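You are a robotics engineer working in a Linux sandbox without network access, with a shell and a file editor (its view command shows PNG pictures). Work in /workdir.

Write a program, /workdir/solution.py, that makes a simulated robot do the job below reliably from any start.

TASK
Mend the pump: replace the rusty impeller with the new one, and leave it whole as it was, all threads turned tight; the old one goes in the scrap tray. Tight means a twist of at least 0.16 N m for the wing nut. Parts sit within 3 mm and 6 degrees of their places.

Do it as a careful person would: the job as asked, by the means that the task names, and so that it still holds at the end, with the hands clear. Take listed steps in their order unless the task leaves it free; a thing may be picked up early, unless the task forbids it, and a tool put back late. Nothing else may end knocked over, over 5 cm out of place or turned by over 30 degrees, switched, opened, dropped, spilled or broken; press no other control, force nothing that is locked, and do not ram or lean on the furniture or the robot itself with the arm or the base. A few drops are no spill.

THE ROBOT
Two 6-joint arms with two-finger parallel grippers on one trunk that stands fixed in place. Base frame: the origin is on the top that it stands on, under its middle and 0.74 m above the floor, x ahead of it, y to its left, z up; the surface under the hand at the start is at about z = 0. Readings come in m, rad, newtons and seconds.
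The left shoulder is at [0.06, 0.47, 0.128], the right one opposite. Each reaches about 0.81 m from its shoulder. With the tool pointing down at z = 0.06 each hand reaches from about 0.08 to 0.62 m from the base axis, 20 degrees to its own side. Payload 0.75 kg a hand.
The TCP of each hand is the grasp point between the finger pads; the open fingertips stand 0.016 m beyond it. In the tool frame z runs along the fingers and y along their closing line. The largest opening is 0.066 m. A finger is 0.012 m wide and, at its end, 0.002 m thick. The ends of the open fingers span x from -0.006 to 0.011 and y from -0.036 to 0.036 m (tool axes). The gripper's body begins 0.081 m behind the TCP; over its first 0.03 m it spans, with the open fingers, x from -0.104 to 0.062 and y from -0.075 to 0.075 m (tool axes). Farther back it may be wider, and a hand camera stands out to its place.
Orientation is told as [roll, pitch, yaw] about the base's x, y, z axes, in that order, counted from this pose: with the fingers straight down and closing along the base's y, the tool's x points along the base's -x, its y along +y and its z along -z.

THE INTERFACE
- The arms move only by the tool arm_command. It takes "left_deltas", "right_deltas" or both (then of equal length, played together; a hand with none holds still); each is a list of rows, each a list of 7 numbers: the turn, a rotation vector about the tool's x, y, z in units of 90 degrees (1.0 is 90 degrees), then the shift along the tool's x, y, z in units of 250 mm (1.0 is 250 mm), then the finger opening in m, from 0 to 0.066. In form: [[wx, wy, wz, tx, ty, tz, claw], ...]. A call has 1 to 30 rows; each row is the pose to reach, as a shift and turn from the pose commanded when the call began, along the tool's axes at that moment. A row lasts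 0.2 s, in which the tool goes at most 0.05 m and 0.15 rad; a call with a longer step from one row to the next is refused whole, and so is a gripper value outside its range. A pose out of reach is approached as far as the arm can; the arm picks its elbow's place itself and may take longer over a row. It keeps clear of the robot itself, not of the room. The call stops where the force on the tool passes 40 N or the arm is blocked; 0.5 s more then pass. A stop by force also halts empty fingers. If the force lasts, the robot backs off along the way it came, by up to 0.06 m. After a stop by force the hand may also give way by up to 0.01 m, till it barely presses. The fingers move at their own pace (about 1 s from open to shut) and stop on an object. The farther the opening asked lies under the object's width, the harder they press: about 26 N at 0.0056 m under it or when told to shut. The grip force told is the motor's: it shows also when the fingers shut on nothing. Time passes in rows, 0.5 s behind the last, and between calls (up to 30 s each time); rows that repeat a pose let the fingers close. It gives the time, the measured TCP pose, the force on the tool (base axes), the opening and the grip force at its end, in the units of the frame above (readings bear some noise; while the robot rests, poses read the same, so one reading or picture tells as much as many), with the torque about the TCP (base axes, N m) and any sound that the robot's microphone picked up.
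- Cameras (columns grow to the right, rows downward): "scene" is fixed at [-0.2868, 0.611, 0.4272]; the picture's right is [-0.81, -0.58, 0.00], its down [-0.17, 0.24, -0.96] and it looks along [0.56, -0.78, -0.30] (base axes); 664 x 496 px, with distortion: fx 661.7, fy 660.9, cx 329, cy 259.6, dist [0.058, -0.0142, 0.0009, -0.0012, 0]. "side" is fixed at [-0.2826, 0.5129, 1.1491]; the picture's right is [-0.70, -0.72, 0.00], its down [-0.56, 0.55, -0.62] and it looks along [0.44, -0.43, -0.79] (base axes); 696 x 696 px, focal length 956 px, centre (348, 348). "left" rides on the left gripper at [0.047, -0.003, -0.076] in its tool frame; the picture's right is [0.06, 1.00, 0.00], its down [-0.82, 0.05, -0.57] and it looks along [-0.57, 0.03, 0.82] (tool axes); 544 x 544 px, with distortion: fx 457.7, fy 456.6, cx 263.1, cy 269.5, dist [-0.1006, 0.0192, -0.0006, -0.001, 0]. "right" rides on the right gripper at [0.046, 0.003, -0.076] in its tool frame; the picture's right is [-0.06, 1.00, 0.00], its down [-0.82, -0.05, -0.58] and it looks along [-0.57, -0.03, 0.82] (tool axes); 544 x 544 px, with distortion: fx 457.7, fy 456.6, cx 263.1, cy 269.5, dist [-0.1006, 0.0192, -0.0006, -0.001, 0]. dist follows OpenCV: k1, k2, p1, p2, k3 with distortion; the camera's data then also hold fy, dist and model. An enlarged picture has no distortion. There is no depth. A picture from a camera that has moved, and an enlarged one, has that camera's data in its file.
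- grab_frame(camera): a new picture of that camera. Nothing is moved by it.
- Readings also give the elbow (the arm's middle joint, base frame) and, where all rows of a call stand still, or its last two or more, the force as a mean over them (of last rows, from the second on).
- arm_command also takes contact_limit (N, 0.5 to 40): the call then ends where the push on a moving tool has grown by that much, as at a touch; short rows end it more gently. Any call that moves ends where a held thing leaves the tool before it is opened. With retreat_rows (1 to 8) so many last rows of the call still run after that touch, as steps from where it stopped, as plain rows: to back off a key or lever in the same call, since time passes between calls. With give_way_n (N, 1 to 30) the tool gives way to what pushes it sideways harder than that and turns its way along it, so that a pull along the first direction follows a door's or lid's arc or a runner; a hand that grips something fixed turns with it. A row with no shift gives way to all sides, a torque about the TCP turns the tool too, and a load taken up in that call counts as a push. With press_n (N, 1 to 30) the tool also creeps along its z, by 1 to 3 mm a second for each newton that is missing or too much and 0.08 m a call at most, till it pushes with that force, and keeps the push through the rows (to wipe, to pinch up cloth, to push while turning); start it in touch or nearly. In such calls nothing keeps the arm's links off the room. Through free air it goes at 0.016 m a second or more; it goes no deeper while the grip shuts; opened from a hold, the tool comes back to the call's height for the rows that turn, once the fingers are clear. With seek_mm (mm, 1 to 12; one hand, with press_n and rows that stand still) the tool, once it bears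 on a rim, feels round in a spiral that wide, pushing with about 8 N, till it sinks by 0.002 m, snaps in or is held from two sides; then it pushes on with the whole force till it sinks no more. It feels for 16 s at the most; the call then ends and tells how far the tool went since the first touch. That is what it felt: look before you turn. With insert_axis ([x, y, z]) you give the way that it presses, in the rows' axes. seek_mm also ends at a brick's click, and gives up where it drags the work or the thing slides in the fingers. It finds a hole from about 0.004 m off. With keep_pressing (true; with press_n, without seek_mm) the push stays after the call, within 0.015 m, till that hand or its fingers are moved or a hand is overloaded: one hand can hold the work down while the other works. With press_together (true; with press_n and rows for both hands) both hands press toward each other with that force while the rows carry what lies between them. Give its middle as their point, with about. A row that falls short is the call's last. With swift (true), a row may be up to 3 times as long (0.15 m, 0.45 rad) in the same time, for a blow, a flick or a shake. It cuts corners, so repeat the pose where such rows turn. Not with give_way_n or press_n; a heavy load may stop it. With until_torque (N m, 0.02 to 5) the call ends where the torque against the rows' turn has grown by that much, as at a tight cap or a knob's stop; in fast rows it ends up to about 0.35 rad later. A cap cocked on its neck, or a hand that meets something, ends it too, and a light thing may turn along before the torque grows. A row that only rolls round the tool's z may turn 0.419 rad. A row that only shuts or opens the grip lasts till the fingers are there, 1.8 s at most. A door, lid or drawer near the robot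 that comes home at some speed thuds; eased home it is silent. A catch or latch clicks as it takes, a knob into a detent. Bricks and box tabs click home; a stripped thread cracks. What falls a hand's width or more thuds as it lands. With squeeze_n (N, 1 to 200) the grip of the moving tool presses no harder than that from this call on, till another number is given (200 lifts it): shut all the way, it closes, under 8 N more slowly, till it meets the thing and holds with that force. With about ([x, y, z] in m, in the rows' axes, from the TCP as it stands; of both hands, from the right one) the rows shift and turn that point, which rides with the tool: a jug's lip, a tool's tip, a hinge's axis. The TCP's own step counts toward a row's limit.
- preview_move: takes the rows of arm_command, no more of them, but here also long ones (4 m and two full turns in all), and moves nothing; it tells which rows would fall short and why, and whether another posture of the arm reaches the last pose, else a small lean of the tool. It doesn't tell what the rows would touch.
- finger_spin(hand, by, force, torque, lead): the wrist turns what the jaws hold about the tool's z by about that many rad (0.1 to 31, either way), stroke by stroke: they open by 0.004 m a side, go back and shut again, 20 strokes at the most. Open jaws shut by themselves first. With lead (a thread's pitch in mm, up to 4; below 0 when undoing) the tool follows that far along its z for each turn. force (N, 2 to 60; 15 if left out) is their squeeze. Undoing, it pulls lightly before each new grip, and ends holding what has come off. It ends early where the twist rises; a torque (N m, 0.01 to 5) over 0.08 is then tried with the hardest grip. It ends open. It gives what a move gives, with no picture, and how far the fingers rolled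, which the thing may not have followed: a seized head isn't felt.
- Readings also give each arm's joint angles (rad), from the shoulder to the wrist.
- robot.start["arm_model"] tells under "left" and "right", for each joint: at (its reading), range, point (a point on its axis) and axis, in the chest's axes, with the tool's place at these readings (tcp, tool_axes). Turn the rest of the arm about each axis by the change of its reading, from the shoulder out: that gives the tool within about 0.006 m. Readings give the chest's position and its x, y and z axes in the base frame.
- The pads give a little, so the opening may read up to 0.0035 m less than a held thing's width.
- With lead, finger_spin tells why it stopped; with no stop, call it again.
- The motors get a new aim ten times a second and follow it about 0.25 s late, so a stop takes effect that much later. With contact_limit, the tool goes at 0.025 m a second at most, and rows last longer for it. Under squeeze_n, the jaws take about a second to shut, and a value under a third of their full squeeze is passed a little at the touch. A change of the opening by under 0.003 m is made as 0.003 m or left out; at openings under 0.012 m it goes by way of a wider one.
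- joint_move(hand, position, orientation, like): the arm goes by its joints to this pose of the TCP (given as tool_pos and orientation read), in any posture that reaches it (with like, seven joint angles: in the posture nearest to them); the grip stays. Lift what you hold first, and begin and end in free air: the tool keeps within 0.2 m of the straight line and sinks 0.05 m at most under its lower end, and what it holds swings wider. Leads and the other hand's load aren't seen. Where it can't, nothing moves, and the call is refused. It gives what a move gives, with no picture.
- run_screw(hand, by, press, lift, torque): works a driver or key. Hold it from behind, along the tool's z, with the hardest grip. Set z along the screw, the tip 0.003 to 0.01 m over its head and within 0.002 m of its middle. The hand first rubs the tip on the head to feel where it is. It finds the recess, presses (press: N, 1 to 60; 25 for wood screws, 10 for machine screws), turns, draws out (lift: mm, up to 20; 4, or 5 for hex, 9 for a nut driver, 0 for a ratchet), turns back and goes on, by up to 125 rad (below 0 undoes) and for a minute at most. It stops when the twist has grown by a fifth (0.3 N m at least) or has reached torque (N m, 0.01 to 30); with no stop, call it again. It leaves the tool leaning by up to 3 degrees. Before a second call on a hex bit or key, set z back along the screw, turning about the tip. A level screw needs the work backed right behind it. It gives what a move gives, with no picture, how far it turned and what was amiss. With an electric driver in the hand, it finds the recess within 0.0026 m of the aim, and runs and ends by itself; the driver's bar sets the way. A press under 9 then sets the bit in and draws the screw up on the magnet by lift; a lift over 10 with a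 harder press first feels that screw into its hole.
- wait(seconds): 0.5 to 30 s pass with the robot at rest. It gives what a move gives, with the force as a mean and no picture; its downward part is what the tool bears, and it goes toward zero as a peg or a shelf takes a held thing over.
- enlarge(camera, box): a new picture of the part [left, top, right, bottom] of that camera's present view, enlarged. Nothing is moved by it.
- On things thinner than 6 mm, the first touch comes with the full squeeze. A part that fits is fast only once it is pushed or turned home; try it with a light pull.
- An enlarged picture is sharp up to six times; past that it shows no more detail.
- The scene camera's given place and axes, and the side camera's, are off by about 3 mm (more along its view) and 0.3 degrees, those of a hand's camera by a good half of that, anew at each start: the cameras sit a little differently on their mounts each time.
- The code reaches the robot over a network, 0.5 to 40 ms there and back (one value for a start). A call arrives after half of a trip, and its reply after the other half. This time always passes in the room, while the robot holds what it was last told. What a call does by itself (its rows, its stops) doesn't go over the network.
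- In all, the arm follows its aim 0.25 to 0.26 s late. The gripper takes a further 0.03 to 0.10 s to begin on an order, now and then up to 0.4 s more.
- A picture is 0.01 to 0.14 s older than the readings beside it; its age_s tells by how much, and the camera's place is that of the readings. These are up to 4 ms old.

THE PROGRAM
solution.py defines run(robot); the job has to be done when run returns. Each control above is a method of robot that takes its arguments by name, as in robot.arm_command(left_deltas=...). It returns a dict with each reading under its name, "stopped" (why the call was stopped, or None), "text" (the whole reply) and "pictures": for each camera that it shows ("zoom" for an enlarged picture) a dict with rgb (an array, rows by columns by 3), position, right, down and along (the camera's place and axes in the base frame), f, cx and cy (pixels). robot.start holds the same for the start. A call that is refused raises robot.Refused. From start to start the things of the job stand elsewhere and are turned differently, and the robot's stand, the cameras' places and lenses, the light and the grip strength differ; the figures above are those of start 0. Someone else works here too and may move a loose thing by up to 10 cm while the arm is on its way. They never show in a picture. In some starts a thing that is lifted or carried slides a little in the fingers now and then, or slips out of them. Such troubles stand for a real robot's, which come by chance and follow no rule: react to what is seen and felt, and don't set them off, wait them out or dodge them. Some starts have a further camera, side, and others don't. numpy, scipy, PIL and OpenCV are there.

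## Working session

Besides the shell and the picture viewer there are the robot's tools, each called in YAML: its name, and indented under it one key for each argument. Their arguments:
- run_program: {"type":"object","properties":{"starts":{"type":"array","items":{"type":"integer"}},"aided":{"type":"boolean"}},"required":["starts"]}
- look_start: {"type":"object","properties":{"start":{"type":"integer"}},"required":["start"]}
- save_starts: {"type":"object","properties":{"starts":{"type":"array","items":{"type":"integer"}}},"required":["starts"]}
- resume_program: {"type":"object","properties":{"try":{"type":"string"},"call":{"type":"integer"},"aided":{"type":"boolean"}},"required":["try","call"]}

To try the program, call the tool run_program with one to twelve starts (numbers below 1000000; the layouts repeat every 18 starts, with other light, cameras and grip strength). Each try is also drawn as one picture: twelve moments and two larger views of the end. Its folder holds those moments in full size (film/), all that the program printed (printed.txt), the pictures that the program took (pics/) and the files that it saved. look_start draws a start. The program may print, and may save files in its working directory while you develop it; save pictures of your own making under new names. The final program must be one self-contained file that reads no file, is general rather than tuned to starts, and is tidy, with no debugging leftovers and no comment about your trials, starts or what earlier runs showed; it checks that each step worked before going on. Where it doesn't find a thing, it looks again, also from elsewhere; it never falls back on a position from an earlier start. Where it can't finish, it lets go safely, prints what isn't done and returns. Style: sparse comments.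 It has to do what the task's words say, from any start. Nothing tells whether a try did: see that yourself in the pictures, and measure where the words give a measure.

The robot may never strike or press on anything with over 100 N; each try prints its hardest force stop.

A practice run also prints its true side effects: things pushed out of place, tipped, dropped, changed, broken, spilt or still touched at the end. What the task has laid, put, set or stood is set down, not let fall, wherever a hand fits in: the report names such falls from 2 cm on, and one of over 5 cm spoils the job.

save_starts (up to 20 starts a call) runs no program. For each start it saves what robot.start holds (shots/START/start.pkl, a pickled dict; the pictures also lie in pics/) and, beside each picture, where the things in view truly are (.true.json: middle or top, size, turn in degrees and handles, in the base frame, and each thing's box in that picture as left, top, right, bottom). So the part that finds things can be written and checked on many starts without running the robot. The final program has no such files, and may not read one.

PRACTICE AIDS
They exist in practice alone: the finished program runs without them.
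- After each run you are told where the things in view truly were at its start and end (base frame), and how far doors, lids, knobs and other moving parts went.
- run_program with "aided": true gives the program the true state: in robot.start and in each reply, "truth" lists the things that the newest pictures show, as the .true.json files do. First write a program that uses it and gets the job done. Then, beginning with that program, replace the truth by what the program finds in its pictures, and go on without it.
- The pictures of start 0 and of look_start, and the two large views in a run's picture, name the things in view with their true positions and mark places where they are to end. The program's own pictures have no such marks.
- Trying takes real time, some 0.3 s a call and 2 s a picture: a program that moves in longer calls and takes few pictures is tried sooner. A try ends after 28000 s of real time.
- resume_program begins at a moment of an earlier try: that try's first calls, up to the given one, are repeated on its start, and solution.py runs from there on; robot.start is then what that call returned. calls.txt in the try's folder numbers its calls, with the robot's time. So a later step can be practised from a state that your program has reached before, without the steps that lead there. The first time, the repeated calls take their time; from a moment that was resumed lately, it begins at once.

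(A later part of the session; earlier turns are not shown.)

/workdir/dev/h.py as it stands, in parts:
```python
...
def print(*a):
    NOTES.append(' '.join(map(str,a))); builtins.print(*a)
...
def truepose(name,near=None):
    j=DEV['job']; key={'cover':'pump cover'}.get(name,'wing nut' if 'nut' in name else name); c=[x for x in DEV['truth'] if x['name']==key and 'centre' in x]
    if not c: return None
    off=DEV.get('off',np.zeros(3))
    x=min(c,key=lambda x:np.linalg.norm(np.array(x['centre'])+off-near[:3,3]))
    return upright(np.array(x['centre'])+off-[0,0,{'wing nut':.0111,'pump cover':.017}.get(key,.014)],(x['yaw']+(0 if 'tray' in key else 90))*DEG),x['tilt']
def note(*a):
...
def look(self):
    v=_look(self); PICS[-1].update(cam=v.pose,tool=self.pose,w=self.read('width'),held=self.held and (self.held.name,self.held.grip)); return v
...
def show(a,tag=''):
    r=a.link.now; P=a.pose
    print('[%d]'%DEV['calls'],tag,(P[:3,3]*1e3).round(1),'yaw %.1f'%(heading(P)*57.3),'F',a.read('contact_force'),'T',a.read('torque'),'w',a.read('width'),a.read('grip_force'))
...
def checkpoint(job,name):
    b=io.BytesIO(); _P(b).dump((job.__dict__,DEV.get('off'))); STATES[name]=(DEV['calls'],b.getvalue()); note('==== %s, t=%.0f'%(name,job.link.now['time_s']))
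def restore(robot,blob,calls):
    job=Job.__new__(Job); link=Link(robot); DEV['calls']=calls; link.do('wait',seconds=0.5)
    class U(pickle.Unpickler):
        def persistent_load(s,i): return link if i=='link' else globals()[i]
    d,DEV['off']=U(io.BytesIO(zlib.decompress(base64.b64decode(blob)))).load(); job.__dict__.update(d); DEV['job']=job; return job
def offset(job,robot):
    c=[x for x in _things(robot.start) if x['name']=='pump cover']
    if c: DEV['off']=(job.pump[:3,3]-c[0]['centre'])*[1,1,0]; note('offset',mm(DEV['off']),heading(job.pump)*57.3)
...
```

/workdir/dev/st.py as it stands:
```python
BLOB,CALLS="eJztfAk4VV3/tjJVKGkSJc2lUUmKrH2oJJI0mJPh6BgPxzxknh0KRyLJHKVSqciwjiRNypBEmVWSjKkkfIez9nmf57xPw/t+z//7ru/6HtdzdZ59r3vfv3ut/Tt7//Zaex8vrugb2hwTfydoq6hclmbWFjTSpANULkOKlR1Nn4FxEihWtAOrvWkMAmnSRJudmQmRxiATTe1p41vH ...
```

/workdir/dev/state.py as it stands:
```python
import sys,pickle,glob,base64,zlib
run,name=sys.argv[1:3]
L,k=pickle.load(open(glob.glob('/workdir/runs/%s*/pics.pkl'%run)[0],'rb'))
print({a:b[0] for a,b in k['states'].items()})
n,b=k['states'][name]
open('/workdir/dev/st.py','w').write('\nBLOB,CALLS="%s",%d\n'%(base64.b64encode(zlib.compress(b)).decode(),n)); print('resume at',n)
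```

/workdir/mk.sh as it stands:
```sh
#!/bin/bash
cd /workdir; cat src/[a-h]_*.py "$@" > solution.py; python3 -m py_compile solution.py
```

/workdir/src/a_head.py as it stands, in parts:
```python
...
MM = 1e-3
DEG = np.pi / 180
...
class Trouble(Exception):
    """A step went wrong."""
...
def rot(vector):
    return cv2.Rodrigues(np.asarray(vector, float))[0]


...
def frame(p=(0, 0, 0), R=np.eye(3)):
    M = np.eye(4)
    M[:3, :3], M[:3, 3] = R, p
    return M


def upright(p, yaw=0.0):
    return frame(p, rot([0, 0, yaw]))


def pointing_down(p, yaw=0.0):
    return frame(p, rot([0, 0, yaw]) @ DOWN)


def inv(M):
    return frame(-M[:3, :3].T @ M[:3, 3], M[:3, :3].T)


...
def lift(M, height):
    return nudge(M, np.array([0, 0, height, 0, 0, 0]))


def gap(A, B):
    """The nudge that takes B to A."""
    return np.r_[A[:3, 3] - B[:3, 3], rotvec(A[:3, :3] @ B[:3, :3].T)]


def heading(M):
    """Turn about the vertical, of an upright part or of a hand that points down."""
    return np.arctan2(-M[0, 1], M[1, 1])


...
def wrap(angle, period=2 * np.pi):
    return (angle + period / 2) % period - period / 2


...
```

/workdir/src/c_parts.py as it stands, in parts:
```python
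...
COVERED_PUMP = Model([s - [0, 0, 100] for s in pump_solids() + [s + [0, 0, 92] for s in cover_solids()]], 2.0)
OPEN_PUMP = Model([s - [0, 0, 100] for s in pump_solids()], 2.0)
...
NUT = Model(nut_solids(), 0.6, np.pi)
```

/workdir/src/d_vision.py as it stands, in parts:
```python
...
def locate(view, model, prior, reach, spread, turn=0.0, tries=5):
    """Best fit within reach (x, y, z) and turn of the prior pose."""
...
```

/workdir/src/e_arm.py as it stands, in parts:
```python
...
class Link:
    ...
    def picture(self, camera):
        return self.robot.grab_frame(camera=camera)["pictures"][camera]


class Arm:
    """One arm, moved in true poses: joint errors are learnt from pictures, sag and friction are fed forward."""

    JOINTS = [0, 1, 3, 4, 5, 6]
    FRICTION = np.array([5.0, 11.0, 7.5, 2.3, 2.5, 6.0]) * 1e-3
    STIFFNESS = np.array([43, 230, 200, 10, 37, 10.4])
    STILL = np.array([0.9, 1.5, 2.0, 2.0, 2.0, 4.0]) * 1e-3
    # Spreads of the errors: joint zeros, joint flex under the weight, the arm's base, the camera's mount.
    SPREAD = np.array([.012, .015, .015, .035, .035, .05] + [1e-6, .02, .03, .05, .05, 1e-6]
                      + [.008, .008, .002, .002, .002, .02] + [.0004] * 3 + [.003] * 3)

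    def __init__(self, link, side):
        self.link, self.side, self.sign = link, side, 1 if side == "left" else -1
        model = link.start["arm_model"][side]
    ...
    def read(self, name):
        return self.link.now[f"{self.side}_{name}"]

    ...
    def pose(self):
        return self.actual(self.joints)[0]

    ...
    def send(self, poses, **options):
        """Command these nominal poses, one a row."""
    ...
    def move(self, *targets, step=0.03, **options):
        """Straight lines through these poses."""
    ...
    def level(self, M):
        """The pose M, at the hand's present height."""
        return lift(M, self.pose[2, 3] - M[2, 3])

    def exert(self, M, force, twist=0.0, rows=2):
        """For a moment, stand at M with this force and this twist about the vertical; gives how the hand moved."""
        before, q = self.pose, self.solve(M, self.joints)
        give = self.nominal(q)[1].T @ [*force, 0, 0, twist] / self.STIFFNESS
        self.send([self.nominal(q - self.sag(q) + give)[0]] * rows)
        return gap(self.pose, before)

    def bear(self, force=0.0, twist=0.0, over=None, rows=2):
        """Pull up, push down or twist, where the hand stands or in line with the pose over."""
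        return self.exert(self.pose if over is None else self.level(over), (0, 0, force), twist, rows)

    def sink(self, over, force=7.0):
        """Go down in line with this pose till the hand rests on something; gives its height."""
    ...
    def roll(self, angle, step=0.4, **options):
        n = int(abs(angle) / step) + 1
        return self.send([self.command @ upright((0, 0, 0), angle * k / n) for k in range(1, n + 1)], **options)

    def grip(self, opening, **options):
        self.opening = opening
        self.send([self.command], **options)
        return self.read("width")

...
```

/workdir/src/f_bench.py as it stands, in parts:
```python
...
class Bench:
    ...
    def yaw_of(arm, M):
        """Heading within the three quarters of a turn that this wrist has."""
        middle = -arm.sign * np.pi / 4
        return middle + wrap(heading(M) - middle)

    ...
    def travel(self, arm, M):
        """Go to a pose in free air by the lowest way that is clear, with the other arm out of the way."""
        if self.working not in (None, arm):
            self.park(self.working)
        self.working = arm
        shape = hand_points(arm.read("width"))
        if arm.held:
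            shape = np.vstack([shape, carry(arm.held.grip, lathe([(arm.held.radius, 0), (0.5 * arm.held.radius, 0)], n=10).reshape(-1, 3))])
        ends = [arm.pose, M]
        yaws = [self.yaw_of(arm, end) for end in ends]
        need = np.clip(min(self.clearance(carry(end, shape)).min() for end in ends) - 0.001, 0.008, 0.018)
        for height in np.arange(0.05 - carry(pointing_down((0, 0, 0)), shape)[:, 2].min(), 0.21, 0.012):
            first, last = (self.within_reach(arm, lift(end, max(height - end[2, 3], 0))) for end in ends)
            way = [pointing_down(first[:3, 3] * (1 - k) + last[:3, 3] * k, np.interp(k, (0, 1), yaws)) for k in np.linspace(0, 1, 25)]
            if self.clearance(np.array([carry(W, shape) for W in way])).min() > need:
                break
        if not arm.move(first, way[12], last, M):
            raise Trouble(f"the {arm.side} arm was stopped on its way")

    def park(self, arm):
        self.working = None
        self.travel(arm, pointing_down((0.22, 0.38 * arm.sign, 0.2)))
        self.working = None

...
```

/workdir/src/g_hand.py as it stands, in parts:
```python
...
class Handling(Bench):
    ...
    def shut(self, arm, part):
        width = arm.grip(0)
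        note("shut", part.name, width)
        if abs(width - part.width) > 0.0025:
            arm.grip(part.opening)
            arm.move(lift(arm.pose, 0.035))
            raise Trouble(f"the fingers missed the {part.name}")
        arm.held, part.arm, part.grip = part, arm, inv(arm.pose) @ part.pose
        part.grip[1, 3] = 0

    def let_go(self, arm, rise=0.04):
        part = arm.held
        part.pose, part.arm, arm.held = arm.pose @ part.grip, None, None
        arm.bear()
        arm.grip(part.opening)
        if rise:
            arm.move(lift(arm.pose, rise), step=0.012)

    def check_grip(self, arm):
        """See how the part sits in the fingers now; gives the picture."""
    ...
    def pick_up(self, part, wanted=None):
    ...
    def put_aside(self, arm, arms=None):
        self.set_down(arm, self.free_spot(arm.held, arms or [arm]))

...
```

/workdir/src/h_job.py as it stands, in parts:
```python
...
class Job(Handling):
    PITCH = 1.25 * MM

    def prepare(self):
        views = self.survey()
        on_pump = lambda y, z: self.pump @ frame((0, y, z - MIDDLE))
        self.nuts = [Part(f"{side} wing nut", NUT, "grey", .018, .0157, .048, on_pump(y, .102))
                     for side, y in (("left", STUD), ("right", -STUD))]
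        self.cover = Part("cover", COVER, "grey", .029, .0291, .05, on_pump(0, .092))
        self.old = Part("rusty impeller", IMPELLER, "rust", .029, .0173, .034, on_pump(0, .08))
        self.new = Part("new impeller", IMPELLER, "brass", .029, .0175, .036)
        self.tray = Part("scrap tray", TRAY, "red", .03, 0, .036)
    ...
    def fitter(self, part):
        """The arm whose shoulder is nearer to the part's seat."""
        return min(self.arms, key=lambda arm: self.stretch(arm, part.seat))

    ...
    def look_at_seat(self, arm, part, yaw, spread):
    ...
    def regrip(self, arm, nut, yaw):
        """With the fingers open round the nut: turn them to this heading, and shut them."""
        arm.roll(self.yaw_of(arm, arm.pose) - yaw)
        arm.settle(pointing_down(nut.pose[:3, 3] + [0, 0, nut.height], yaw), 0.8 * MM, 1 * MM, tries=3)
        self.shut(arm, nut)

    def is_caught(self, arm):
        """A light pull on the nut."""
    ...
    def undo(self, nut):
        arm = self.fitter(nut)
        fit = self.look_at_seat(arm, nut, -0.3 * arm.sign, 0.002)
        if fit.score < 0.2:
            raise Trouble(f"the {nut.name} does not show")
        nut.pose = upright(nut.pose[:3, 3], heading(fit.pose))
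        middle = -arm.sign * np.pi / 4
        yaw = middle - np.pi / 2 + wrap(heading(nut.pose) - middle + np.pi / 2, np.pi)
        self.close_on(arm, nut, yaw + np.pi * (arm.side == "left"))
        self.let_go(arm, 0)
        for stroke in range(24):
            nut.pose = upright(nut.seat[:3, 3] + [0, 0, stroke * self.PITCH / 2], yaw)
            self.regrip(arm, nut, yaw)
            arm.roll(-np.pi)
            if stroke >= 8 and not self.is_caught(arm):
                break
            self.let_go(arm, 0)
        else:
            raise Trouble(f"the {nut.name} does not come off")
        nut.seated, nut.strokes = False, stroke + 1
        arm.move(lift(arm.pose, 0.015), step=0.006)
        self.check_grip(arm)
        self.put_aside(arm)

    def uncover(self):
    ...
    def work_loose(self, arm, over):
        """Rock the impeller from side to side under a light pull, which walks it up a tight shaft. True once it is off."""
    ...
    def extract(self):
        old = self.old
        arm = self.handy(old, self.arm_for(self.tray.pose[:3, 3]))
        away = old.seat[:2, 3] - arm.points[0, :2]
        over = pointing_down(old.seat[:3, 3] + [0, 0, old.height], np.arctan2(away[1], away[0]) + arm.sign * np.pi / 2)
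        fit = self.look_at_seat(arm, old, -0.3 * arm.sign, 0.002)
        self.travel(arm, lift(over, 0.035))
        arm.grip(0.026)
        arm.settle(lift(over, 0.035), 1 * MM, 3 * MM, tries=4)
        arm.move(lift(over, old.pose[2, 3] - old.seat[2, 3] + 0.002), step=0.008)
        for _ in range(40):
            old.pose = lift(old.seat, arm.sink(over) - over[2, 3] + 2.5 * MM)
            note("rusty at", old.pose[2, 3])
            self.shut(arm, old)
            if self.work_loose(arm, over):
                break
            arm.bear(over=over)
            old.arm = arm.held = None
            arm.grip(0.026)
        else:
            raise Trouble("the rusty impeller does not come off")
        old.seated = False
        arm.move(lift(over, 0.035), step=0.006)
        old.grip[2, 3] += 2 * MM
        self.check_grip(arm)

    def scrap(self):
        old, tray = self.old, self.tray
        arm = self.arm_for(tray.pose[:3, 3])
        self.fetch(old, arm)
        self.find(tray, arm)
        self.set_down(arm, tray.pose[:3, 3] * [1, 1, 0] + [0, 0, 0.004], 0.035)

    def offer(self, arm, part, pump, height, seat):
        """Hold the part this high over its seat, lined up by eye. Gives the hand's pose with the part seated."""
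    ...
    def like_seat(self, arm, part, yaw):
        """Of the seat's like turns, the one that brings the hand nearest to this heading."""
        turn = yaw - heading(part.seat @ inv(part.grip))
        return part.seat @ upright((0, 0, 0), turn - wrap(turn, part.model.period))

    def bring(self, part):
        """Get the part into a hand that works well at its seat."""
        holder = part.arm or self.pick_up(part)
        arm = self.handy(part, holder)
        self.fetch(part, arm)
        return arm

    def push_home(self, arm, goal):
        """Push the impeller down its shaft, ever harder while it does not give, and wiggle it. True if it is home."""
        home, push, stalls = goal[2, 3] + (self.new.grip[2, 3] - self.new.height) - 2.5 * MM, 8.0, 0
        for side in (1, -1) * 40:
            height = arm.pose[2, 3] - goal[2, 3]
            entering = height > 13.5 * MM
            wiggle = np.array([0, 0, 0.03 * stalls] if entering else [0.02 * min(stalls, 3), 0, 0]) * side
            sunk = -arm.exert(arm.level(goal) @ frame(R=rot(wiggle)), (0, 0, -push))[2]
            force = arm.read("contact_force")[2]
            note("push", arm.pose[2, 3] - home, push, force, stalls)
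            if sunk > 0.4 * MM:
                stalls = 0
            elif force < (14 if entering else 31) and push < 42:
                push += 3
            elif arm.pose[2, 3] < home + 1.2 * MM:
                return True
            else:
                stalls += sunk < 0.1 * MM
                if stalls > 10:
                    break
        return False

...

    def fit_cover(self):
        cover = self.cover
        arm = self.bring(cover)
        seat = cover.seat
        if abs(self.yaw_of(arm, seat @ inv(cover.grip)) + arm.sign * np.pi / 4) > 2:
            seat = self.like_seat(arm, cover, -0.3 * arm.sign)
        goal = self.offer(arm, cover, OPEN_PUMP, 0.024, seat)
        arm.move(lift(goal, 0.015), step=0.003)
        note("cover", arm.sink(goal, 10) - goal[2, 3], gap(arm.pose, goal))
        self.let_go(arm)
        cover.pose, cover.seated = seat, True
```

resume_program:
  try: "029_start9"
  call: 345
  aided: true

```text
start 9: the program ran to its end; ended at 746 s after 277 calls; force stops 42, the hardest at 52 N; side effects: cp nut is still touched; picture: runs/032_start9/film.png
truly, at the start (base frame, m): new impeller middle [0.17, 0.108, 0.014], turned -170.0 degrees; pump cover middle [0.26, 0.047, 0.109], turned -90.0 degrees; wing nut middle [0.26, 0.105, 0.113], turned -90.0 degrees; wing nut middle [0.26, -0.011, 0.113], turned -90.0 degrees; scrap top [0.232, 0.259, 0.004], turned -109.0 degrees; scrap tray middle [0.232, 0.259, 0.014], turned -109.0 degrees; pump leaflet middle [0.509, 0.116, 0.133], turned -81.0 degrees
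truly, at the end (base frame, m): new impeller middle [0.26, 0.047, 0.094], turned -34.0 degrees; pump cover middle [0.26, 0.047, 0.109], turned -90.0 degrees; wing nut middle [0.26, 0.105, 0.118], turned 136.0 degrees; wing nut middle [0.292, -0.11, 0.011], turned -82.0 degrees; rusty impeller middle [0.234, 0.257, 0.018], turned -130.0 degrees; scrap top [0.232, 0.259, 0.004], turned -109.0 degrees; scrap tray middle [0.232, 0.259, 0.014], turned -109.0 degrees; pump leaflet middle [0.509, 0.116, 0.133], turned -81.0 degrees
e on the tool passed its limit at 50 N (the readings are from after the stop); the commanded pose is now the measured one
[467] STOP stopped in row 3 (left hand): the force on the tool passed its limit at 40 N (the readings are from after the stop); the commanded pose is now the measured one
[469] STOP stopped in row 3 (left hand): the force on the tool passed its limit at 48 N (the readings are from after the stop); the commanded pose is now the measured one
[472] STOP stopped in row 2 (left hand): the force on the tool passed its limit at 50 N (the readings are from after the stop); the commanded pose is now the measured one
[474] STOP stopped in row 3 (left hand): the force on the tool passed its limit at 49 N (the readings are from after the stop); the commanded pose is now the measured one
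[476] STOP stopped in row 3 (left hand): the force on the tool passed its limit at 48 N (the readings are from after the stop); the commanded pose is now the measured one
[479] STOP stopped in row 2 (left hand): the force on the tool passed its limit at 49 N (the readings are from after the stop); the commanded pose is now the measured one
[481] STOP stopped in row 3 (left hand): the force on the tool passed its limit at 45 N (the readings are from after the stop); the commanded pose is now the measured one
[578] offered [258.7 101.1 135.1] yaw 45.0 F [1.7, -0.9, -1.1] T [0.08, -0.03, -0.03] w 0.0154 33.0
[585] sunk [258.5 100.8 129.1] yaw 44.8 F [0.5, -2.3, 10.8] T [0.01, 0.05, -0.05] w 0.0154 32.6
[-0.1 -0.2  8.5  0.  -0.2 -0.2]
[587] turned [259.2 101.4 128.6] yaw -134.6 F [1.7, -2.1, 4.5] T [-0.04, -0.12, 0.08] w 0.0154 32.7
 rise [ 0.1  0.1  0.2  0.   0.  -0.1]
[596] regripped [259.1 101.6 127.6] yaw 45.4 F [-2.5, 2.9, 0.6] T [-0.02, -0.05, 0.07] w 0.0155 33.7
[598] turned [258.5 100.8 127.2] yaw -134.5 F [0.2, -3.3, 3.1] T [0.01, -0.03, 0.08] w 0.0155 32.6
 rise [ 0.1  0.1  0.2 -0.1  0.1 -0.2]
[604] regripped [258.4 100.7 127.7] yaw 44.5 F [0.6, -0.4, -0.1] T [0.07, 0.0, -0.07] w 0.0154 33.2
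[606] turned [258.9 101.7 126.8] yaw -134.3 F [0.1, -1.9, 1.5] T [-0.04, 0.02, 0.06] w 0.0154 32.9
 rise [-0.   0.1  0.2  0.   0.  -0.1]
[613] regripped [259.  101.2 127.4] yaw 45.4 F [-0.4, 0.9, -0.4] T [-0.01, -0.07, -0.04] w 0.0154 33.2
[615] turned [258.7 101.3 126.8] yaw -134.5 F [-0.1, -2.6, 0.9] T [0.03, 0.12, 0.11] w 0.0154 33.0
 rise [ 0.1  0.1  0.2  0.1 -0.1 -0.2]
[622] regripped [258.8 101.3 127. ] yaw 45.1 F [-0.6, 2.6, 1.0] T [0.02, 0.01, -0.01] w 0.0154 32.5
```

```bash
cd /workdir && cut -c1-160 runs/032_start9/notes.txt | head -70
```

```text
[348] grip new impeller score 0.43 share 0.76 [-0.3  0.2  0.3  0.4  0.1  0.1] | true [ 0.5  0.2  0.1  0.2 -0.3  0.8] tilt 0
[348] pump pump score 0.47 share 0.52 [ 0.3  0.4 -0.1 -0.1  0.   0. ]
[361] push 0.0222 8.0000 0.5000 0
[362] push 0.0206 8.0000 5.6000 0
[363] push 0.0204 8.0000 7.0000 0
[364] push 0.0203 11.0000 7.0000 0
[365] push 0.0172 14.0000 7.3000 0
[366] push 0.0162 14.0000 10.9000 0
[367] push 0.0160 14.0000 10.7000 0
[368] push 0.0139 17.0000 12.7000 0
[369] push 0.0135 17.0000 13.7000 0
[370] push 0.0096 20.0000 14.6000 0
[371] push 0.0056 20.0000 14.4000 0
[372] push 0.0037 20.0000 19.1000 0
[373] push 0.0027 20.0000 18.7000 0
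[374] push 0.0026 20.0000 17.9000 0
[375] push 0.0018 23.0000 23.8000 0
[376] push 0.0018 23.0000 26.0000 0
[377] push 0.0018 26.0000 28.0000 0
[378] push 0.0017 29.0000 28.5000 0
[379] push 0.0017 32.0000 33.4000 0
[380] push 0.0016 32.0000 28.0000 1
[381] STOP stopped in row 2 (left hand): the force on the tool passed its limit at 40 N (the readings are from after the stop); the commanded pose is now the me
[382] push 0.0021 35.0000 -1.8000 1
[383] push 0.0016 38.0000 31.2000 1
[384] STOP stopped in row 2 (left hand): the force on the tool passed its limit at 43 N (the readings are from after the stop); the commanded pose is now the me
[385] push 0.0021 38.0000 -1.5000 0
[386] push 0.0016 41.0000 37.9000 0
[387] push 0.0016 41.0000 39.7000 0
[388] STOP stopped in row 2 (left hand): the force on the tool passed its limit at 41 N (the readings are from after the stop); the commanded pose is now the me
[389] push 0.0020 41.0000 -2.9000 1
[390] STOP stopped in row 3 (left hand): the force on the tool passed its limit at 46 N (the readings are from after the stop); the commanded pose is now the me
[391] push 0.0021 44.0000 -1.6000 1
[392] push 0.0018 44.0000 38.0000 2
[393] STOP stopped in row 2 (left hand): the force on the tool passed its limit at 49 N (the readings are from after the stop); the commanded pose is now the me
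[394] push 0.0022 44.0000 -1.7000 2
[395] push 0.0018 44.0000 36.9000 3
[396] STOP stopped in row 2 (left hand): the force on the tool passed its limit at 50 N (the readings are from after the stop); the commanded pose is now the me
[397] push 0.0023 44.0000 -2.6000 0
[398] STOP stopped in row 3 (left hand): the force on the tool passed its limit at 45 N (the readings are from after the stop); the commanded pose is now the me
[399] push 0.0023 44.0000 -1.9000 1
[400] STOP stopped in row 3 (left hand): the force on the tool passed its limit at 50 N (the readings are from after the stop); the commanded pose is now the me
[401] push 0.0025 44.0000 -1.7000 2
[402] push 0.0020 44.0000 36.9000 3
[403] STOP stopped in row 2 (left hand): the force on the tool passed its limit at 50 N (the readings are from after the stop); the commanded pose is now the me
[404] push 0.0024 44.0000 -1.1000 0
[405] STOP stopped in row 3 (left hand): the force on the tool passed its limit at 48 N (the readings are from after the stop); the commanded pose is now the me
[406] push 0.0024 44.0000 -1.8000 1
[407] STOP stopped in row 3 (left hand): the force on the tool passed its limit at 50 N (the readings are from after the stop); the commanded pose is now the me
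[408] push 0.0025 44.0000 -3.9000 2
[409] push 0.0022 44.0000 36.9000 3
[410] STOP stopped in row 2 (left hand): the force on the tool passed its limit at 50 N (the readings are from after the stop); the commanded pose is now the me
[411] push 0.0026 44.0000 -2.2000 3
[412] push 0.0022 44.0000 36.1000 4
[413] STOP stopped in row 2 (left hand): the force on the tool passed its limit at 48 N (the readings are from after the stop); the commanded pose is now the me
[414] push 0.0027 44.0000 -2.5000 0
[415] STOP stopped in row 3 (left hand): the force on the tool passed its limit at 48 N (the readings are from after the stop); the commanded pose is now the me
[416] push 0.0026 44.0000 -4.2000 1
[417] STOP stopped in row 3 (left hand): the force on the tool passed its limit at 50 N (the readings are from after the stop); the commanded pose is now the me
[418] push 0.0023 44.0000 -1.5000 2
[419] push 0.0019 44.0000 37.3000 2
[420] STOP stopped in row 2 (left hand): the force on the tool passed its limit at 50 N (the readings are from after the stop); the commanded pose is now the me
[421] push 0.0024 44.0000 -1.0000 2
[422] push 0.0020 44.0000 39.2000 3
[423] STOP stopped in row 2 (left hand): the force on the tool passed its limit at 49 N (the readings are from after the stop); the commanded pose is now the me
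[424] push 0.0024 44.0000 -2.1000 0
[425] STOP stopped in row 3 (left hand): the force on the tool passed its limit at 45 N (the readings are from after the stop); the commanded pose is now the me
[426] push 0.0024 44.0000 -2.0000 1
[427] STOP stopped in row 3 (left hand): the force on the tool passed its limit at 50 N (the readings are from after the stop); the commanded pose is now the me
[428] push 0.0024 44.0000 -4.1000 2
```

```bash
cd /workdir && python3 - <<'EOF'
s=open('src/h_job.py').read()
a=s.index('    def push_home('); b=s.index('    def fit_cover(')
s=s[:a]+'''    def push_on(self, arm, goal):
        """Push the impeller down its shaft, harder while it does not give, then with a wiggle, till it goes no farther."""
        push, stalls, lowest = 8.0, 0, arm.pose[2, 3]
        for side in (1, -1) * 40:
            entering = lowest - goal[2, 3] > 13.5 * MM
            wiggle = np.array([0, 0, 0.03 * stalls] if entering else [0.015 * min(stalls, 4), 0, 0]) * side
            arm.exert(arm.level(goal) @ frame(R=rot(wiggle)), (0, 0, -push))
            force = arm.read("contact_force")[2]
            note("push", arm.pose[2, 3] - goal[2, 3], push, force, stalls)
            if arm.stopped:
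                push, stalls = push - 5, stalls + 1
            elif arm.pose[2, 3] < lowest - 0.3 * MM:
                lowest, stalls = arm.pose[2, 3], stalls * (not entering) // 2
            elif force < (14 if entering else 28) and push < 36:
                push += 3
            else:
                stalls += 1
            if stalls > (0 if lowest < goal[2, 3] + 0.5 * MM else 7):
                break
        return lowest - goal[2, 3]

    def feel_impeller(self, arm, part, over):
        """Rest the open fingers on the vanes, and note how high the impeller sits. Gives its height above the seat."""
        arm.bear(over=over)
        part.arm = arm.held = None
        arm.grip(0.026)
        height = arm.sink(over) - part.seat[2, 3] - self.ON_VANES
        part.pose = lift(upright(part.seat[:3, 3], heading(part.pose)), height)
        note("impeller at", height)
        return height

    def fit_impeller(self):
        new = self.new
        arm = self.bring(new)
        seat = self.like_seat(arm, new, -0.3 * arm.sign)
        goal = self.offer(arm, new, OPEN_PUMP, 0.022, seat)
        if self.push_on(arm, goal) > 12 * MM:
            arm.move(lift(goal, 0.03), step=0.006)
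            raise Trouble("the new impeller does not go on the shaft")
        new.pose, new.seated = seat, True
        for _ in range(6):
            if self.feel_impeller(arm, new, goal) < 1.3 * MM:
                break
            self.shut(arm, new)
            self.push_on(arm, lift(goal, new.seat[2, 3] + self.ON_VANES - goal[2, 3]))
        arm.move(lift(goal, 0.035), step=0.012)

'''+s[b:]
s=s.replace("    PITCH = 1.25 * MM\n","    PITCH = 1.25 * MM\n    ON_VANES = 26.5 * MM\n")
s=s.replace('''            old.pose = lift(old.seat, arm.sink(over) - over[2, 3] + 2.5 * MM)
            note("rusty at", old.pose[2, 3])
            self.shut(arm, old)
            if self.work_loose(arm, over):
                break
            arm.bear(over=over)
            old.arm = arm.held = None
            arm.grip(0.026)
''','''            self.feel_impeller(arm, old, over)
            self.shut(arm, old)
            if self.work_loose(arm, over):
                break
''')
s=s.replace('''        arm.bear(over=over)
        part.arm = arm.held = None
        arm.grip(0.026)
        height''','''        if arm.held:
            arm.bear(over=over)
            part.arm = arm.held = None
            arm.grip(0.026)
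        height''')
open('src/h_job.py','w').write(s)
EOF
cat > dev/e11.py <<'EOF'
@guarded
def run(robot):
    job=restore(robot,BLOB,CALLS); nut=job.nuts[0]; a=nut.arm; yaw=-a.sign*np.pi/4+np.pi/2
    for k in range(14):
        ok=a.roll(np.pi,until_torque=0.1); show(a,'stroke %d'%(k+5))
        if not ok: break
        job.let_go(a,0); nut.pose=upright(nut.seat[:3,3]+[0,0,0.0085-(k+5)*0.000625],yaw); job.regrip(a,nut,yaw)
    print([l for l in a.link.now['text'].split('\n') if 'torque' in l][:0]); a.look()
    checkpoint(job,'snug')
    G=a.pose
    for t in (.15,.2,.25,.3,.35,.4,.45,.5,.6,.7,.8,1.0):
        for k in range(25):
            d=a.bear(0,-t,over=frame(G[:3,3],pointing_down((0,0,0),heading(a.pose))[:3,:3]))
            if d[5]>-0.003: break
        v=a.look(); P=a.pose; f=locate(v,NUT,upright(nut.seat[:3,3],heading(P)+0.3),(.001,.001,.001),[.001,.001,.001,.01,.01,1],1.5) if v.blockers.pop() else 0
        show(a,'t %.2f n %d nut %.1f (%.2f) true %.0f'%(t,k+1,np.degrees(wrap(heading(f.pose),np.pi)),f.score,np.degrees(wrap(heading(truepose('nut',nut.seat)[0]),np.pi))))
        if heading(a.pose)<-2.9: break
EOF
python3 dev/state.py 032_start9 started && ./mk.sh dev/h.py dev/st.py dev/e11.py
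```

```text
{'impeller': 485, 'cover': 525, 'nut': 567, 'started': 622}
resume at 622
```

resume_program:
  try: "032_start9"
  call: 622
  aided: true

```text
start 9: the program ran to its end; ended at 1068 s after 327 calls; force stops 42, the hardest at 52 N; side effects: cp nut is still touched; picture: runs/033_start9/film.png
truly, at the start (base frame, m): new impeller middle [0.17, 0.108, 0.014], turned -170.0 degrees; pump cover middle [0.26, 0.047, 0.109], turned -90.0 degrees; wing nut middle [0.26, 0.105, 0.113], turned -90.0 degrees; wing nut middle [0.26, -0.011, 0.113], turned -90.0 degrees; scrap top [0.232, 0.259, 0.004], turned -109.0 degrees; scrap tray middle [0.232, 0.259, 0.014], turned -109.0 degrees; pump leaflet middle [0.509, 0.116, 0.133], turned -81.0 degrees
truly, at the end (base frame, m): new impeller middle [0.26, 0.047, 0.094], turned -34.0 degrees; pump cover middle [0.26, 0.047, 0.109], turned -90.0 degrees; wing nut middle [0.26, 0.105, 0.113], turned -20.0 degrees; wing nut middle [0.292, -0.11, 0.011], turned -82.0 degrees; rusty impeller middle [0.234, 0.257, 0.018], turned -130.0 degrees; scrap top [0.232, 0.259, 0.004], turned -109.0 degrees; scrap tray middle [0.232, 0.259, 0.014], turned -109.0 degrees; pump leaflet middle [0.509, 0.116, 0.133], turned -81.0 degrees
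12, 0.08] w 0.0154 33.0
[631] stroke 6 [258.8 101.2 124.5] yaw -133.9 F [1.9, -5.3, -0.9] T [0.03, 0.05, 0.05] w 0.0155 33.1
[636] stroke 7 [259.  101.6 124.2] yaw -134.4 F [0.8, 0.2, -0.9] T [0.0, -0.02, 0.1] w 0.0154 33.6
[641] stroke 8 [258.6 101.1 123.9] yaw -133.9 F [0.7, -1.5, 0.1] T [0.12, 0.12, 0.07] w 0.0154 33.2
[646] stroke 9 [258.7 101.4 123.7] yaw -134.3 F [-0.2, 1.3, 0.8] T [-0.11, -0.08, 0.08] w 0.0154 33.1
[652] stroke 10 [259.3 101.4 122.6] yaw -134.2 F [-0.8, 1.6, 1.5] T [0.18, 0.04, 0.05] w 0.0154 32.6
[658] stroke 11 [259.2 101.9 120.5] yaw -134.2 F [1.4, 0.0, 0.7] T [-0.06, -0.13, 0.07] w 0.0154 32.9
[664] stroke 12 [258.9 101.3 122.6] yaw -134.0 F [-0.1, 1.8, -0.4] T [-0.05, -0.1, 0.12] w 0.0154 33.1
[672] STOP stopped in row 3 (left hand): the torque grew by the amount asked; the commanded pose is now the measured one
[673] stroke 13 [258.6 101.1 120. ] yaw 22.1 F [0.8, -1.9, -0.2] T [0.1, 0.0, -0.02] w 0.0157 32.6
[]
[676] t 0.15 n 1 nut 33.1 (0.41) true 33 [258.6 101.1 120. ] yaw 22.0 F [-1.1, 0.6, -2.2] T [-0.06, 0.06, 0.21] w 0.0157 33.2
[702] t 0.20 n 25 nut 30.9 (0.44) true 31 [258.6 101.1 120.3] yaw 2.4 F [0.0, 1.0, -0.7] T [-0.09, -0.06, 0.13] w 0.0157 32.5
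[728] t 0.25 n 25 nut 22.8 (0.41) true 23 [259.6 100.8 120.5] yaw -13.5 F [1.1, -1.8, -0.7] T [0.25, -0.01, 0.33] w 0.0158 32.5
[754] t 0.30 n 25 nut 7.2 (0.41) true 8 [260.8 100.1 120.7] yaw -31.5 F [2.7, -3.2, 0.5] T [-0.23, 0.1, 0.53] w 0.0157 33.7
[767] t 0.35 n 12 nut -1.1 (0.42) true -1 [260.7  99.4 120.8] yaw -40.2 F [1.0, -2.2, -2.8] T [-0.36, 0.13, 0.59] w 0.0157 32.7
[793] t 0.40 n 25 nut -17.7 (0.36) true -17 [259.3  99.4 121.9] yaw -57.5 F [0.0, -0.1, -7.1] T [0.16, -0.29, 0.89] w 0.0162 32.6
[819] t 0.45 n 25 nut -34.4 (0.40) true -34 [258.3  99.7 123.2] yaw -76.4 F [1.0, -1.6, -4.4] T [-0.15, 0.04, 1.12] w 0.0173 32.9
[845] t 0.50 n 25 nut -47.4 (0.39) true -47 [257.3 100.3 124.2] yaw -93.3 F [-0.3, -3.3, -1.8] T [0.07, 0.06, 1.36] w 0.0189 33.3
[871] t 0.60 n 25 nut -58.5 (0.40) true -58 [257.1 100.5 124.3] yaw -104.9 F [-3.1, 1.5, -3.6] T [-0.29, -0.11, 1.45] w 0.0192 33.3
[897] t 0.70 n 25 nut -73.5 (0.42) true -73 [256.8 101.  124.2] yaw -121.0 F [-3.5, 0.2, -5.1] T [-0.12, -0.06, 1.84] w 0.0198 33.0
[923] t 0.80 n 25 nut -88.9 (0.42) true -89 [256.9 101.6 124.4] yaw -138.2 F [-3.1, 1.2, -0.7] T [-0.15, 0.1, 2.07] w 0.0211 33.6
[949] t 1.00 n 25 nut 70.2 (0.45) true 70 [257.1 102.4 124.7] yaw -162.9 F [-2.1, 2.4, -1.0] T [-0.24, 0.14, 2.62] w 0.0242 33.0
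```

```bash
cd /workdir && grep -v shut runs/033_start9/notes.txt | cut -c1-190 | head -50; sed -n '/==== impeller/,/offered/p' runs/032_start9/notes.txt | cut -c1-160
```

```text
[624] stroke 5 [258.7 101.  126.3] yaw -134.5 F [0.1, 2.2, 0.9] T [-0.09, -0.12, 0.08] w 0.0154 33.0
[631] stroke 6 [258.8 101.2 124.5] yaw -133.9 F [1.9, -5.3, -0.9] T [0.03, 0.05, 0.05] w 0.0155 33.1
[636] stroke 7 [259.  101.6 124.2] yaw -134.4 F [0.8, 0.2, -0.9] T [0.0, -0.02, 0.1] w 0.0154 33.6
[641] stroke 8 [258.6 101.1 123.9] yaw -133.9 F [0.7, -1.5, 0.1] T [0.12, 0.12, 0.07] w 0.0154 33.2
[646] stroke 9 [258.7 101.4 123.7] yaw -134.3 F [-0.2, 1.3, 0.8] T [-0.11, -0.08, 0.08] w 0.0154 33.1
[652] stroke 10 [259.3 101.4 122.6] yaw -134.2 F [-0.8, 1.6, 1.5] T [0.18, 0.04, 0.05] w 0.0154 32.6
[658] stroke 11 [259.2 101.9 120.5] yaw -134.2 F [1.4, 0.0, 0.7] T [-0.06, -0.13, 0.07] w 0.0154 32.9
[664] stroke 12 [258.9 101.3 122.6] yaw -134.0 F [-0.1, 1.8, -0.4] T [-0.05, -0.1, 0.12] w 0.0154 33.1
[672] STOP stopped in row 3 (left hand): the torque grew by the amount asked; the commanded pose is now the measured one
[673] stroke 13 [258.6 101.1 120. ] yaw 22.1 F [0.8, -1.9, -0.2] T [0.1, 0.0, -0.02] w 0.0157 32.6
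[]
[674] ==== snug, t=824
[676] t 0.15 n 1 nut 33.1 (0.41) true 33 [258.6 101.1 120. ] yaw 22.0 F [-1.1, 0.6, -2.2] T [-0.06, 0.06, 0.21] w 0.0157 33.2
[702] t 0.20 n 25 nut 30.9 (0.44) true 31 [258.6 101.1 120.3] yaw 2.4 F [0.0, 1.0, -0.7] T [-0.09, -0.06, 0.13] w 0.0157 32.5
[728] t 0.25 n 25 nut 22.8 (0.41) true 23 [259.6 100.8 120.5] yaw -13.5 F [1.1, -1.8, -0.7] T [0.25, -0.01, 0.33] w 0.0158 32.5
[754] t 0.30 n 25 nut 7.2 (0.41) true 8 [260.8 100.1 120.7] yaw -31.5 F [2.7, -3.2, 0.5] T [-0.23, 0.1, 0.53] w 0.0157 33.7
[767] t 0.35 n 12 nut -1.1 (0.42) true -1 [260.7  99.4 120.8] yaw -40.2 F [1.0, -2.2, -2.8] T [-0.36, 0.13, 0.59] w 0.0157 32.7
[793] t 0.40 n 25 nut -17.7 (0.36) true -17 [259.3  99.4 121.9] yaw -57.5 F [0.0, -0.1, -7.1] T [0.16, -0.29, 0.89] w 0.0162 32.6
[819] t 0.45 n 25 nut -34.4 (0.40) true -34 [258.3  99.7 123.2] yaw -76.4 F [1.0, -1.6, -4.4] T [-0.15, 0.04, 1.12] w 0.0173 32.9
[845] t 0.50 n 25 nut -47.4 (0.39) true -47 [257.3 100.3 124.2] yaw -93.3 F [-0.3, -3.3, -1.8] T [0.07, 0.06, 1.36] w 0.0189 33.3
[871] t 0.60 n 25 nut -58.5 (0.40) true -58 [257.1 100.5 124.3] yaw -104.9 F [-3.1, 1.5, -3.6] T [-0.29, -0.11, 1.45] w 0.0192 33.3
[897] t 0.70 n 25 nut -73.5 (0.42) true -73 [256.8 101.  124.2] yaw -121.0 F [-3.5, 0.2, -5.1] T [-0.12, -0.06, 1.84] w 0.0198 33.0
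[923] t 0.80 n 25 nut -88.9 (0.42) true -89 [256.9 101.6 124.4] yaw -138.2 F [-3.1, 1.2, -0.7] T [-0.15, 0.1, 2.07] w 0.0211 33.6
[949] t 1.00 n 25 nut 70.2 (0.45) true 70 [257.1 102.4 124.7] yaw -162.9 F [-2.1, 2.4, -1.0] T [-0.24, 0.14, 2.62] w 0.0242 33.0
[485] ==== impeller, t=593
[488] inspect cover score 0.44 share 1.00 [ 0.3 -0.4  0.6 -0.  -0.  14. ] | true [-3.4  2.1  0.6 -0.  -0.   0. ] tilt 0
[495] shut cover 0.0291
[497] grip cover score 0.41 share 0.67 [-0.1  0.1  0.2 -0.   0.   0.1] | true [-3.2  2.1  0.3  0.1 -0.1  0.1] tilt 0
[499] grip cover score 0.40 share 0.67 [-0.   0.  -0.  -0.1 -0.2 -0.2] | true [ 0.7  0.2  0.4 -0.2 -0.2 -0.4] tilt 0
[499] pump pump score 0.51 share 0.15 [ 0.4  0.4  0.2 -0.1 -0.   0.1]
[522] cover -0.0004 [ 0.1  0.3 -0.4  0.2 -0.1 -0.2]
[525] ==== cover, t=634
[529] inspect left wing nut score 0.38 share 1.00 [ -0.7   1.9   0.1  -0.    0.  -54.4] | true [-0.3  1.8  0.2  0.  -0.  -0.4] tilt 0
[541] shut left wing nut 0.0155
[543] grip left wing nut score 0.43 share 0.97 [-0.3  0.3  0.5  0.1  0.1  0.3] | true [-0.1  1.5  0.8  0.1 -0.1 -0.1] tilt 0
[545] grip left wing nut score 0.43 share 0.97 [-0.2  0.1  0.2  0.   0.4 -0. ] | true [-1.1  1.8  0.8  0.  -0.5 -0.1] tilt 1
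[547] set down left wing nut [ 1.4 -0.1  1.2 -0.1 -0.2  0.3]
[554] inspect left wing nut score 0.42 share 1.00 [  1.6  -4.    0.3  -0.   -0.  -44.5] | true [ 0.4 -1.1  0.4  0.  -0.   0.5] tilt 0
[565] shut left wing nut 0.0154
[567] grip left wing nut score 0.48 share 0.98 [-0.7  0.4  0.2  0.1  0.7 -0.1] | true [ 0.4 -1.   0.6 -0.9  0.3  0.4] tilt 0
[567] ==== nut, t=682
[569] grip left wing nut score 0.45 share 0.98 [ 0.1  0.2 -0.2  0.2 -0.1  0. ] | true [-0.4 -0.3  1.1 -0.6  0.1 -0.4] tilt 1
[569] pump pump score 0.47 share 0.27 [-0.   0.3 -0.  -0.2  0.   0. ]
[578] offered [258.7 101.1 135.1] yaw 45.0 F [1.7, -0.9, -1.1] T [0.08, -0.03, -0.03] w 0.0154 33.0
```

```bash
cd /workdir && python3 - <<'EOF'
s=open('src/e_arm.py').read()
s=s.replace("STIFFNESS = np.array([43, 230, 200, 10, 37, 10.4])","STIFFNESS = np.array([43, 230, 200, 10, 37, 26])")
open('src/e_arm.py','w').write(s)
s=open('src/h_job.py').read()
s=s.replace("holder = part.arm or self.pick_up(part)\n","holder = part.arm or self.pick_up(part, self.fitter(part))\n")
s=s.replace('''        self.check_grip(arm)
        self.put_aside(arm)
''','''        self.check_grip(arm)
''')
s=s.rstrip()+'''

    def is_tight(self, arm):
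        """Twist on, step by step. True once the nut stands a twist well over the one asked for."""
        for _ in range(5):
            arm.send([arm.command @ upright((0, 0, 0), 0.04)] * 3)
            twist = arm.read("torque")[2]
            note("twist", twist, heading(arm.pose) / DEG)
            if twist > self.TIGHT:
                return True
        return False

    def screw_down(self, arm, nut, yaw):
        """Half turns from this heading, till the nut is tight."""
        for _ in range(24):
            for _ in range(4):
                left = self.yaw_of(arm, arm.pose) - (yaw - np.pi)
                if left < 0.1 or arm.roll(left, 0.4 if nut.turns > 2.5 else 0.2, until_torque=0.25):
                    break
                if self.is_tight(arm):
                    nut.pose = upright(nut.seat[:3, 3], heading(arm.pose))
                    self.let_go(arm)
                    return
            nut.turns -= 0.5
            self.let_go(arm, 0)
            nut.pose = upright(nut.seat[:3, 3] + [0, 0, max(nut.turns, 0) * self.PITCH], yaw)
            self.regrip(arm, nut, yaw)
        raise Trouble(f"the {nut.name} does not get tight")

    def fit_nut(self, nut):
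        arm = self.bring(nut)
        yaw = np.pi / 2 - arm.sign * np.pi / 4
        seat = nut.seat @ upright((0, 0, 0), yaw - heading(nut.seat @ inv(nut.grip)))
        goal = self.offer(arm, nut, COVERED_PUMP, 0.015, seat)
        height = arm.sink(goal) - goal[2, 3]
        note("on stud", height, gap(arm.pose, goal))
        arm.bear(-5, over=goal)
        arm.roll(np.pi)
        if not self.is_caught(arm):
            raise Trouble(f"the {nut.name} does not catch")
        nut.seated, nut.turns = True, 6
        self.screw_down(arm, nut, yaw)
        fit = self.look_at_seat(arm, nut, -0.3 * arm.sign, 0.004)

    def take_off(self, part, unseat):
        if part.seated:
            unseat()
        if part.arm or part.fallen:
            self.put_aside(part.arm or self.pick_up(part))

    def replace_old(self):
        if self.old.seated:
            self.extract()
        self.scrap()

    def steps(self):
        yield "survey the bench", self.prepare
        for nut in self.nuts:
            yield f"take off the {nut.name}", lambda: self.take_off(nut, lambda: self.undo(nut))
        yield "take off the cover", lambda: self.take_off(self.cover, self.uncover)
        yield "scrap the rusty impeller", self.replace_old
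        yield "fit the new impeller", self.fit_impeller
        yield "fit the cover", self.fit_cover
        for nut in self.nuts:
            yield f"screw on the {nut.name}", lambda: self.fit_nut(nut)
        yield "clear the hands", lambda: [self.park(arm) for arm in self.arms]
'''
s=s.replace("    ON_VANES =","    TIGHT = 0.4\n    ON_VANES =")
s=s.replace("nut.seated, nut.strokes = False, stroke + 1","nut.seated = False\n        note('strokes', stroke + 1)")
open('src/h_job.py','w').write(s)
s=open('src/g_hand.py').read()
s=s.replace("arm.held, part.arm, part.grip = part, arm, inv(arm.pose) @ part.pose","arm.held, part.arm, part.grip, part.fallen = part, arm, inv(arm.pose) @ part.pose, False")
open('src/g_hand.py','w').write(s)
EOF
cat > dev/full.py <<'EOF'
@guarded
def run(robot):
    job=DEV['job']=Job(robot)
    for i,(name,step) in enumerate(job.steps()):
        for attempt in range(3):
            try: step(); break
            except Trouble as t:
                print('[%d] TROUBLE'%DEV['calls'],name,t); checkpoint(job,'trouble%d_%d'%(i,attempt))
                if 'slipped' in str(t) or 'stopped' in str(t):
                    job.link.picture('scene'); print([(x['name'],x['centre'],x['tilt']) for x in DEV['truth'] if 'centre' in x and x['tilt']>5 and 'leaf' not in x['name']])
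        else: return
        if i==0: offset(job,robot)
        checkpoint(job,'s%d'%i)
EOF
./mk.sh dev/h.py dev/full.py; python3 -c "import solution"
```

```text
(no output)
```

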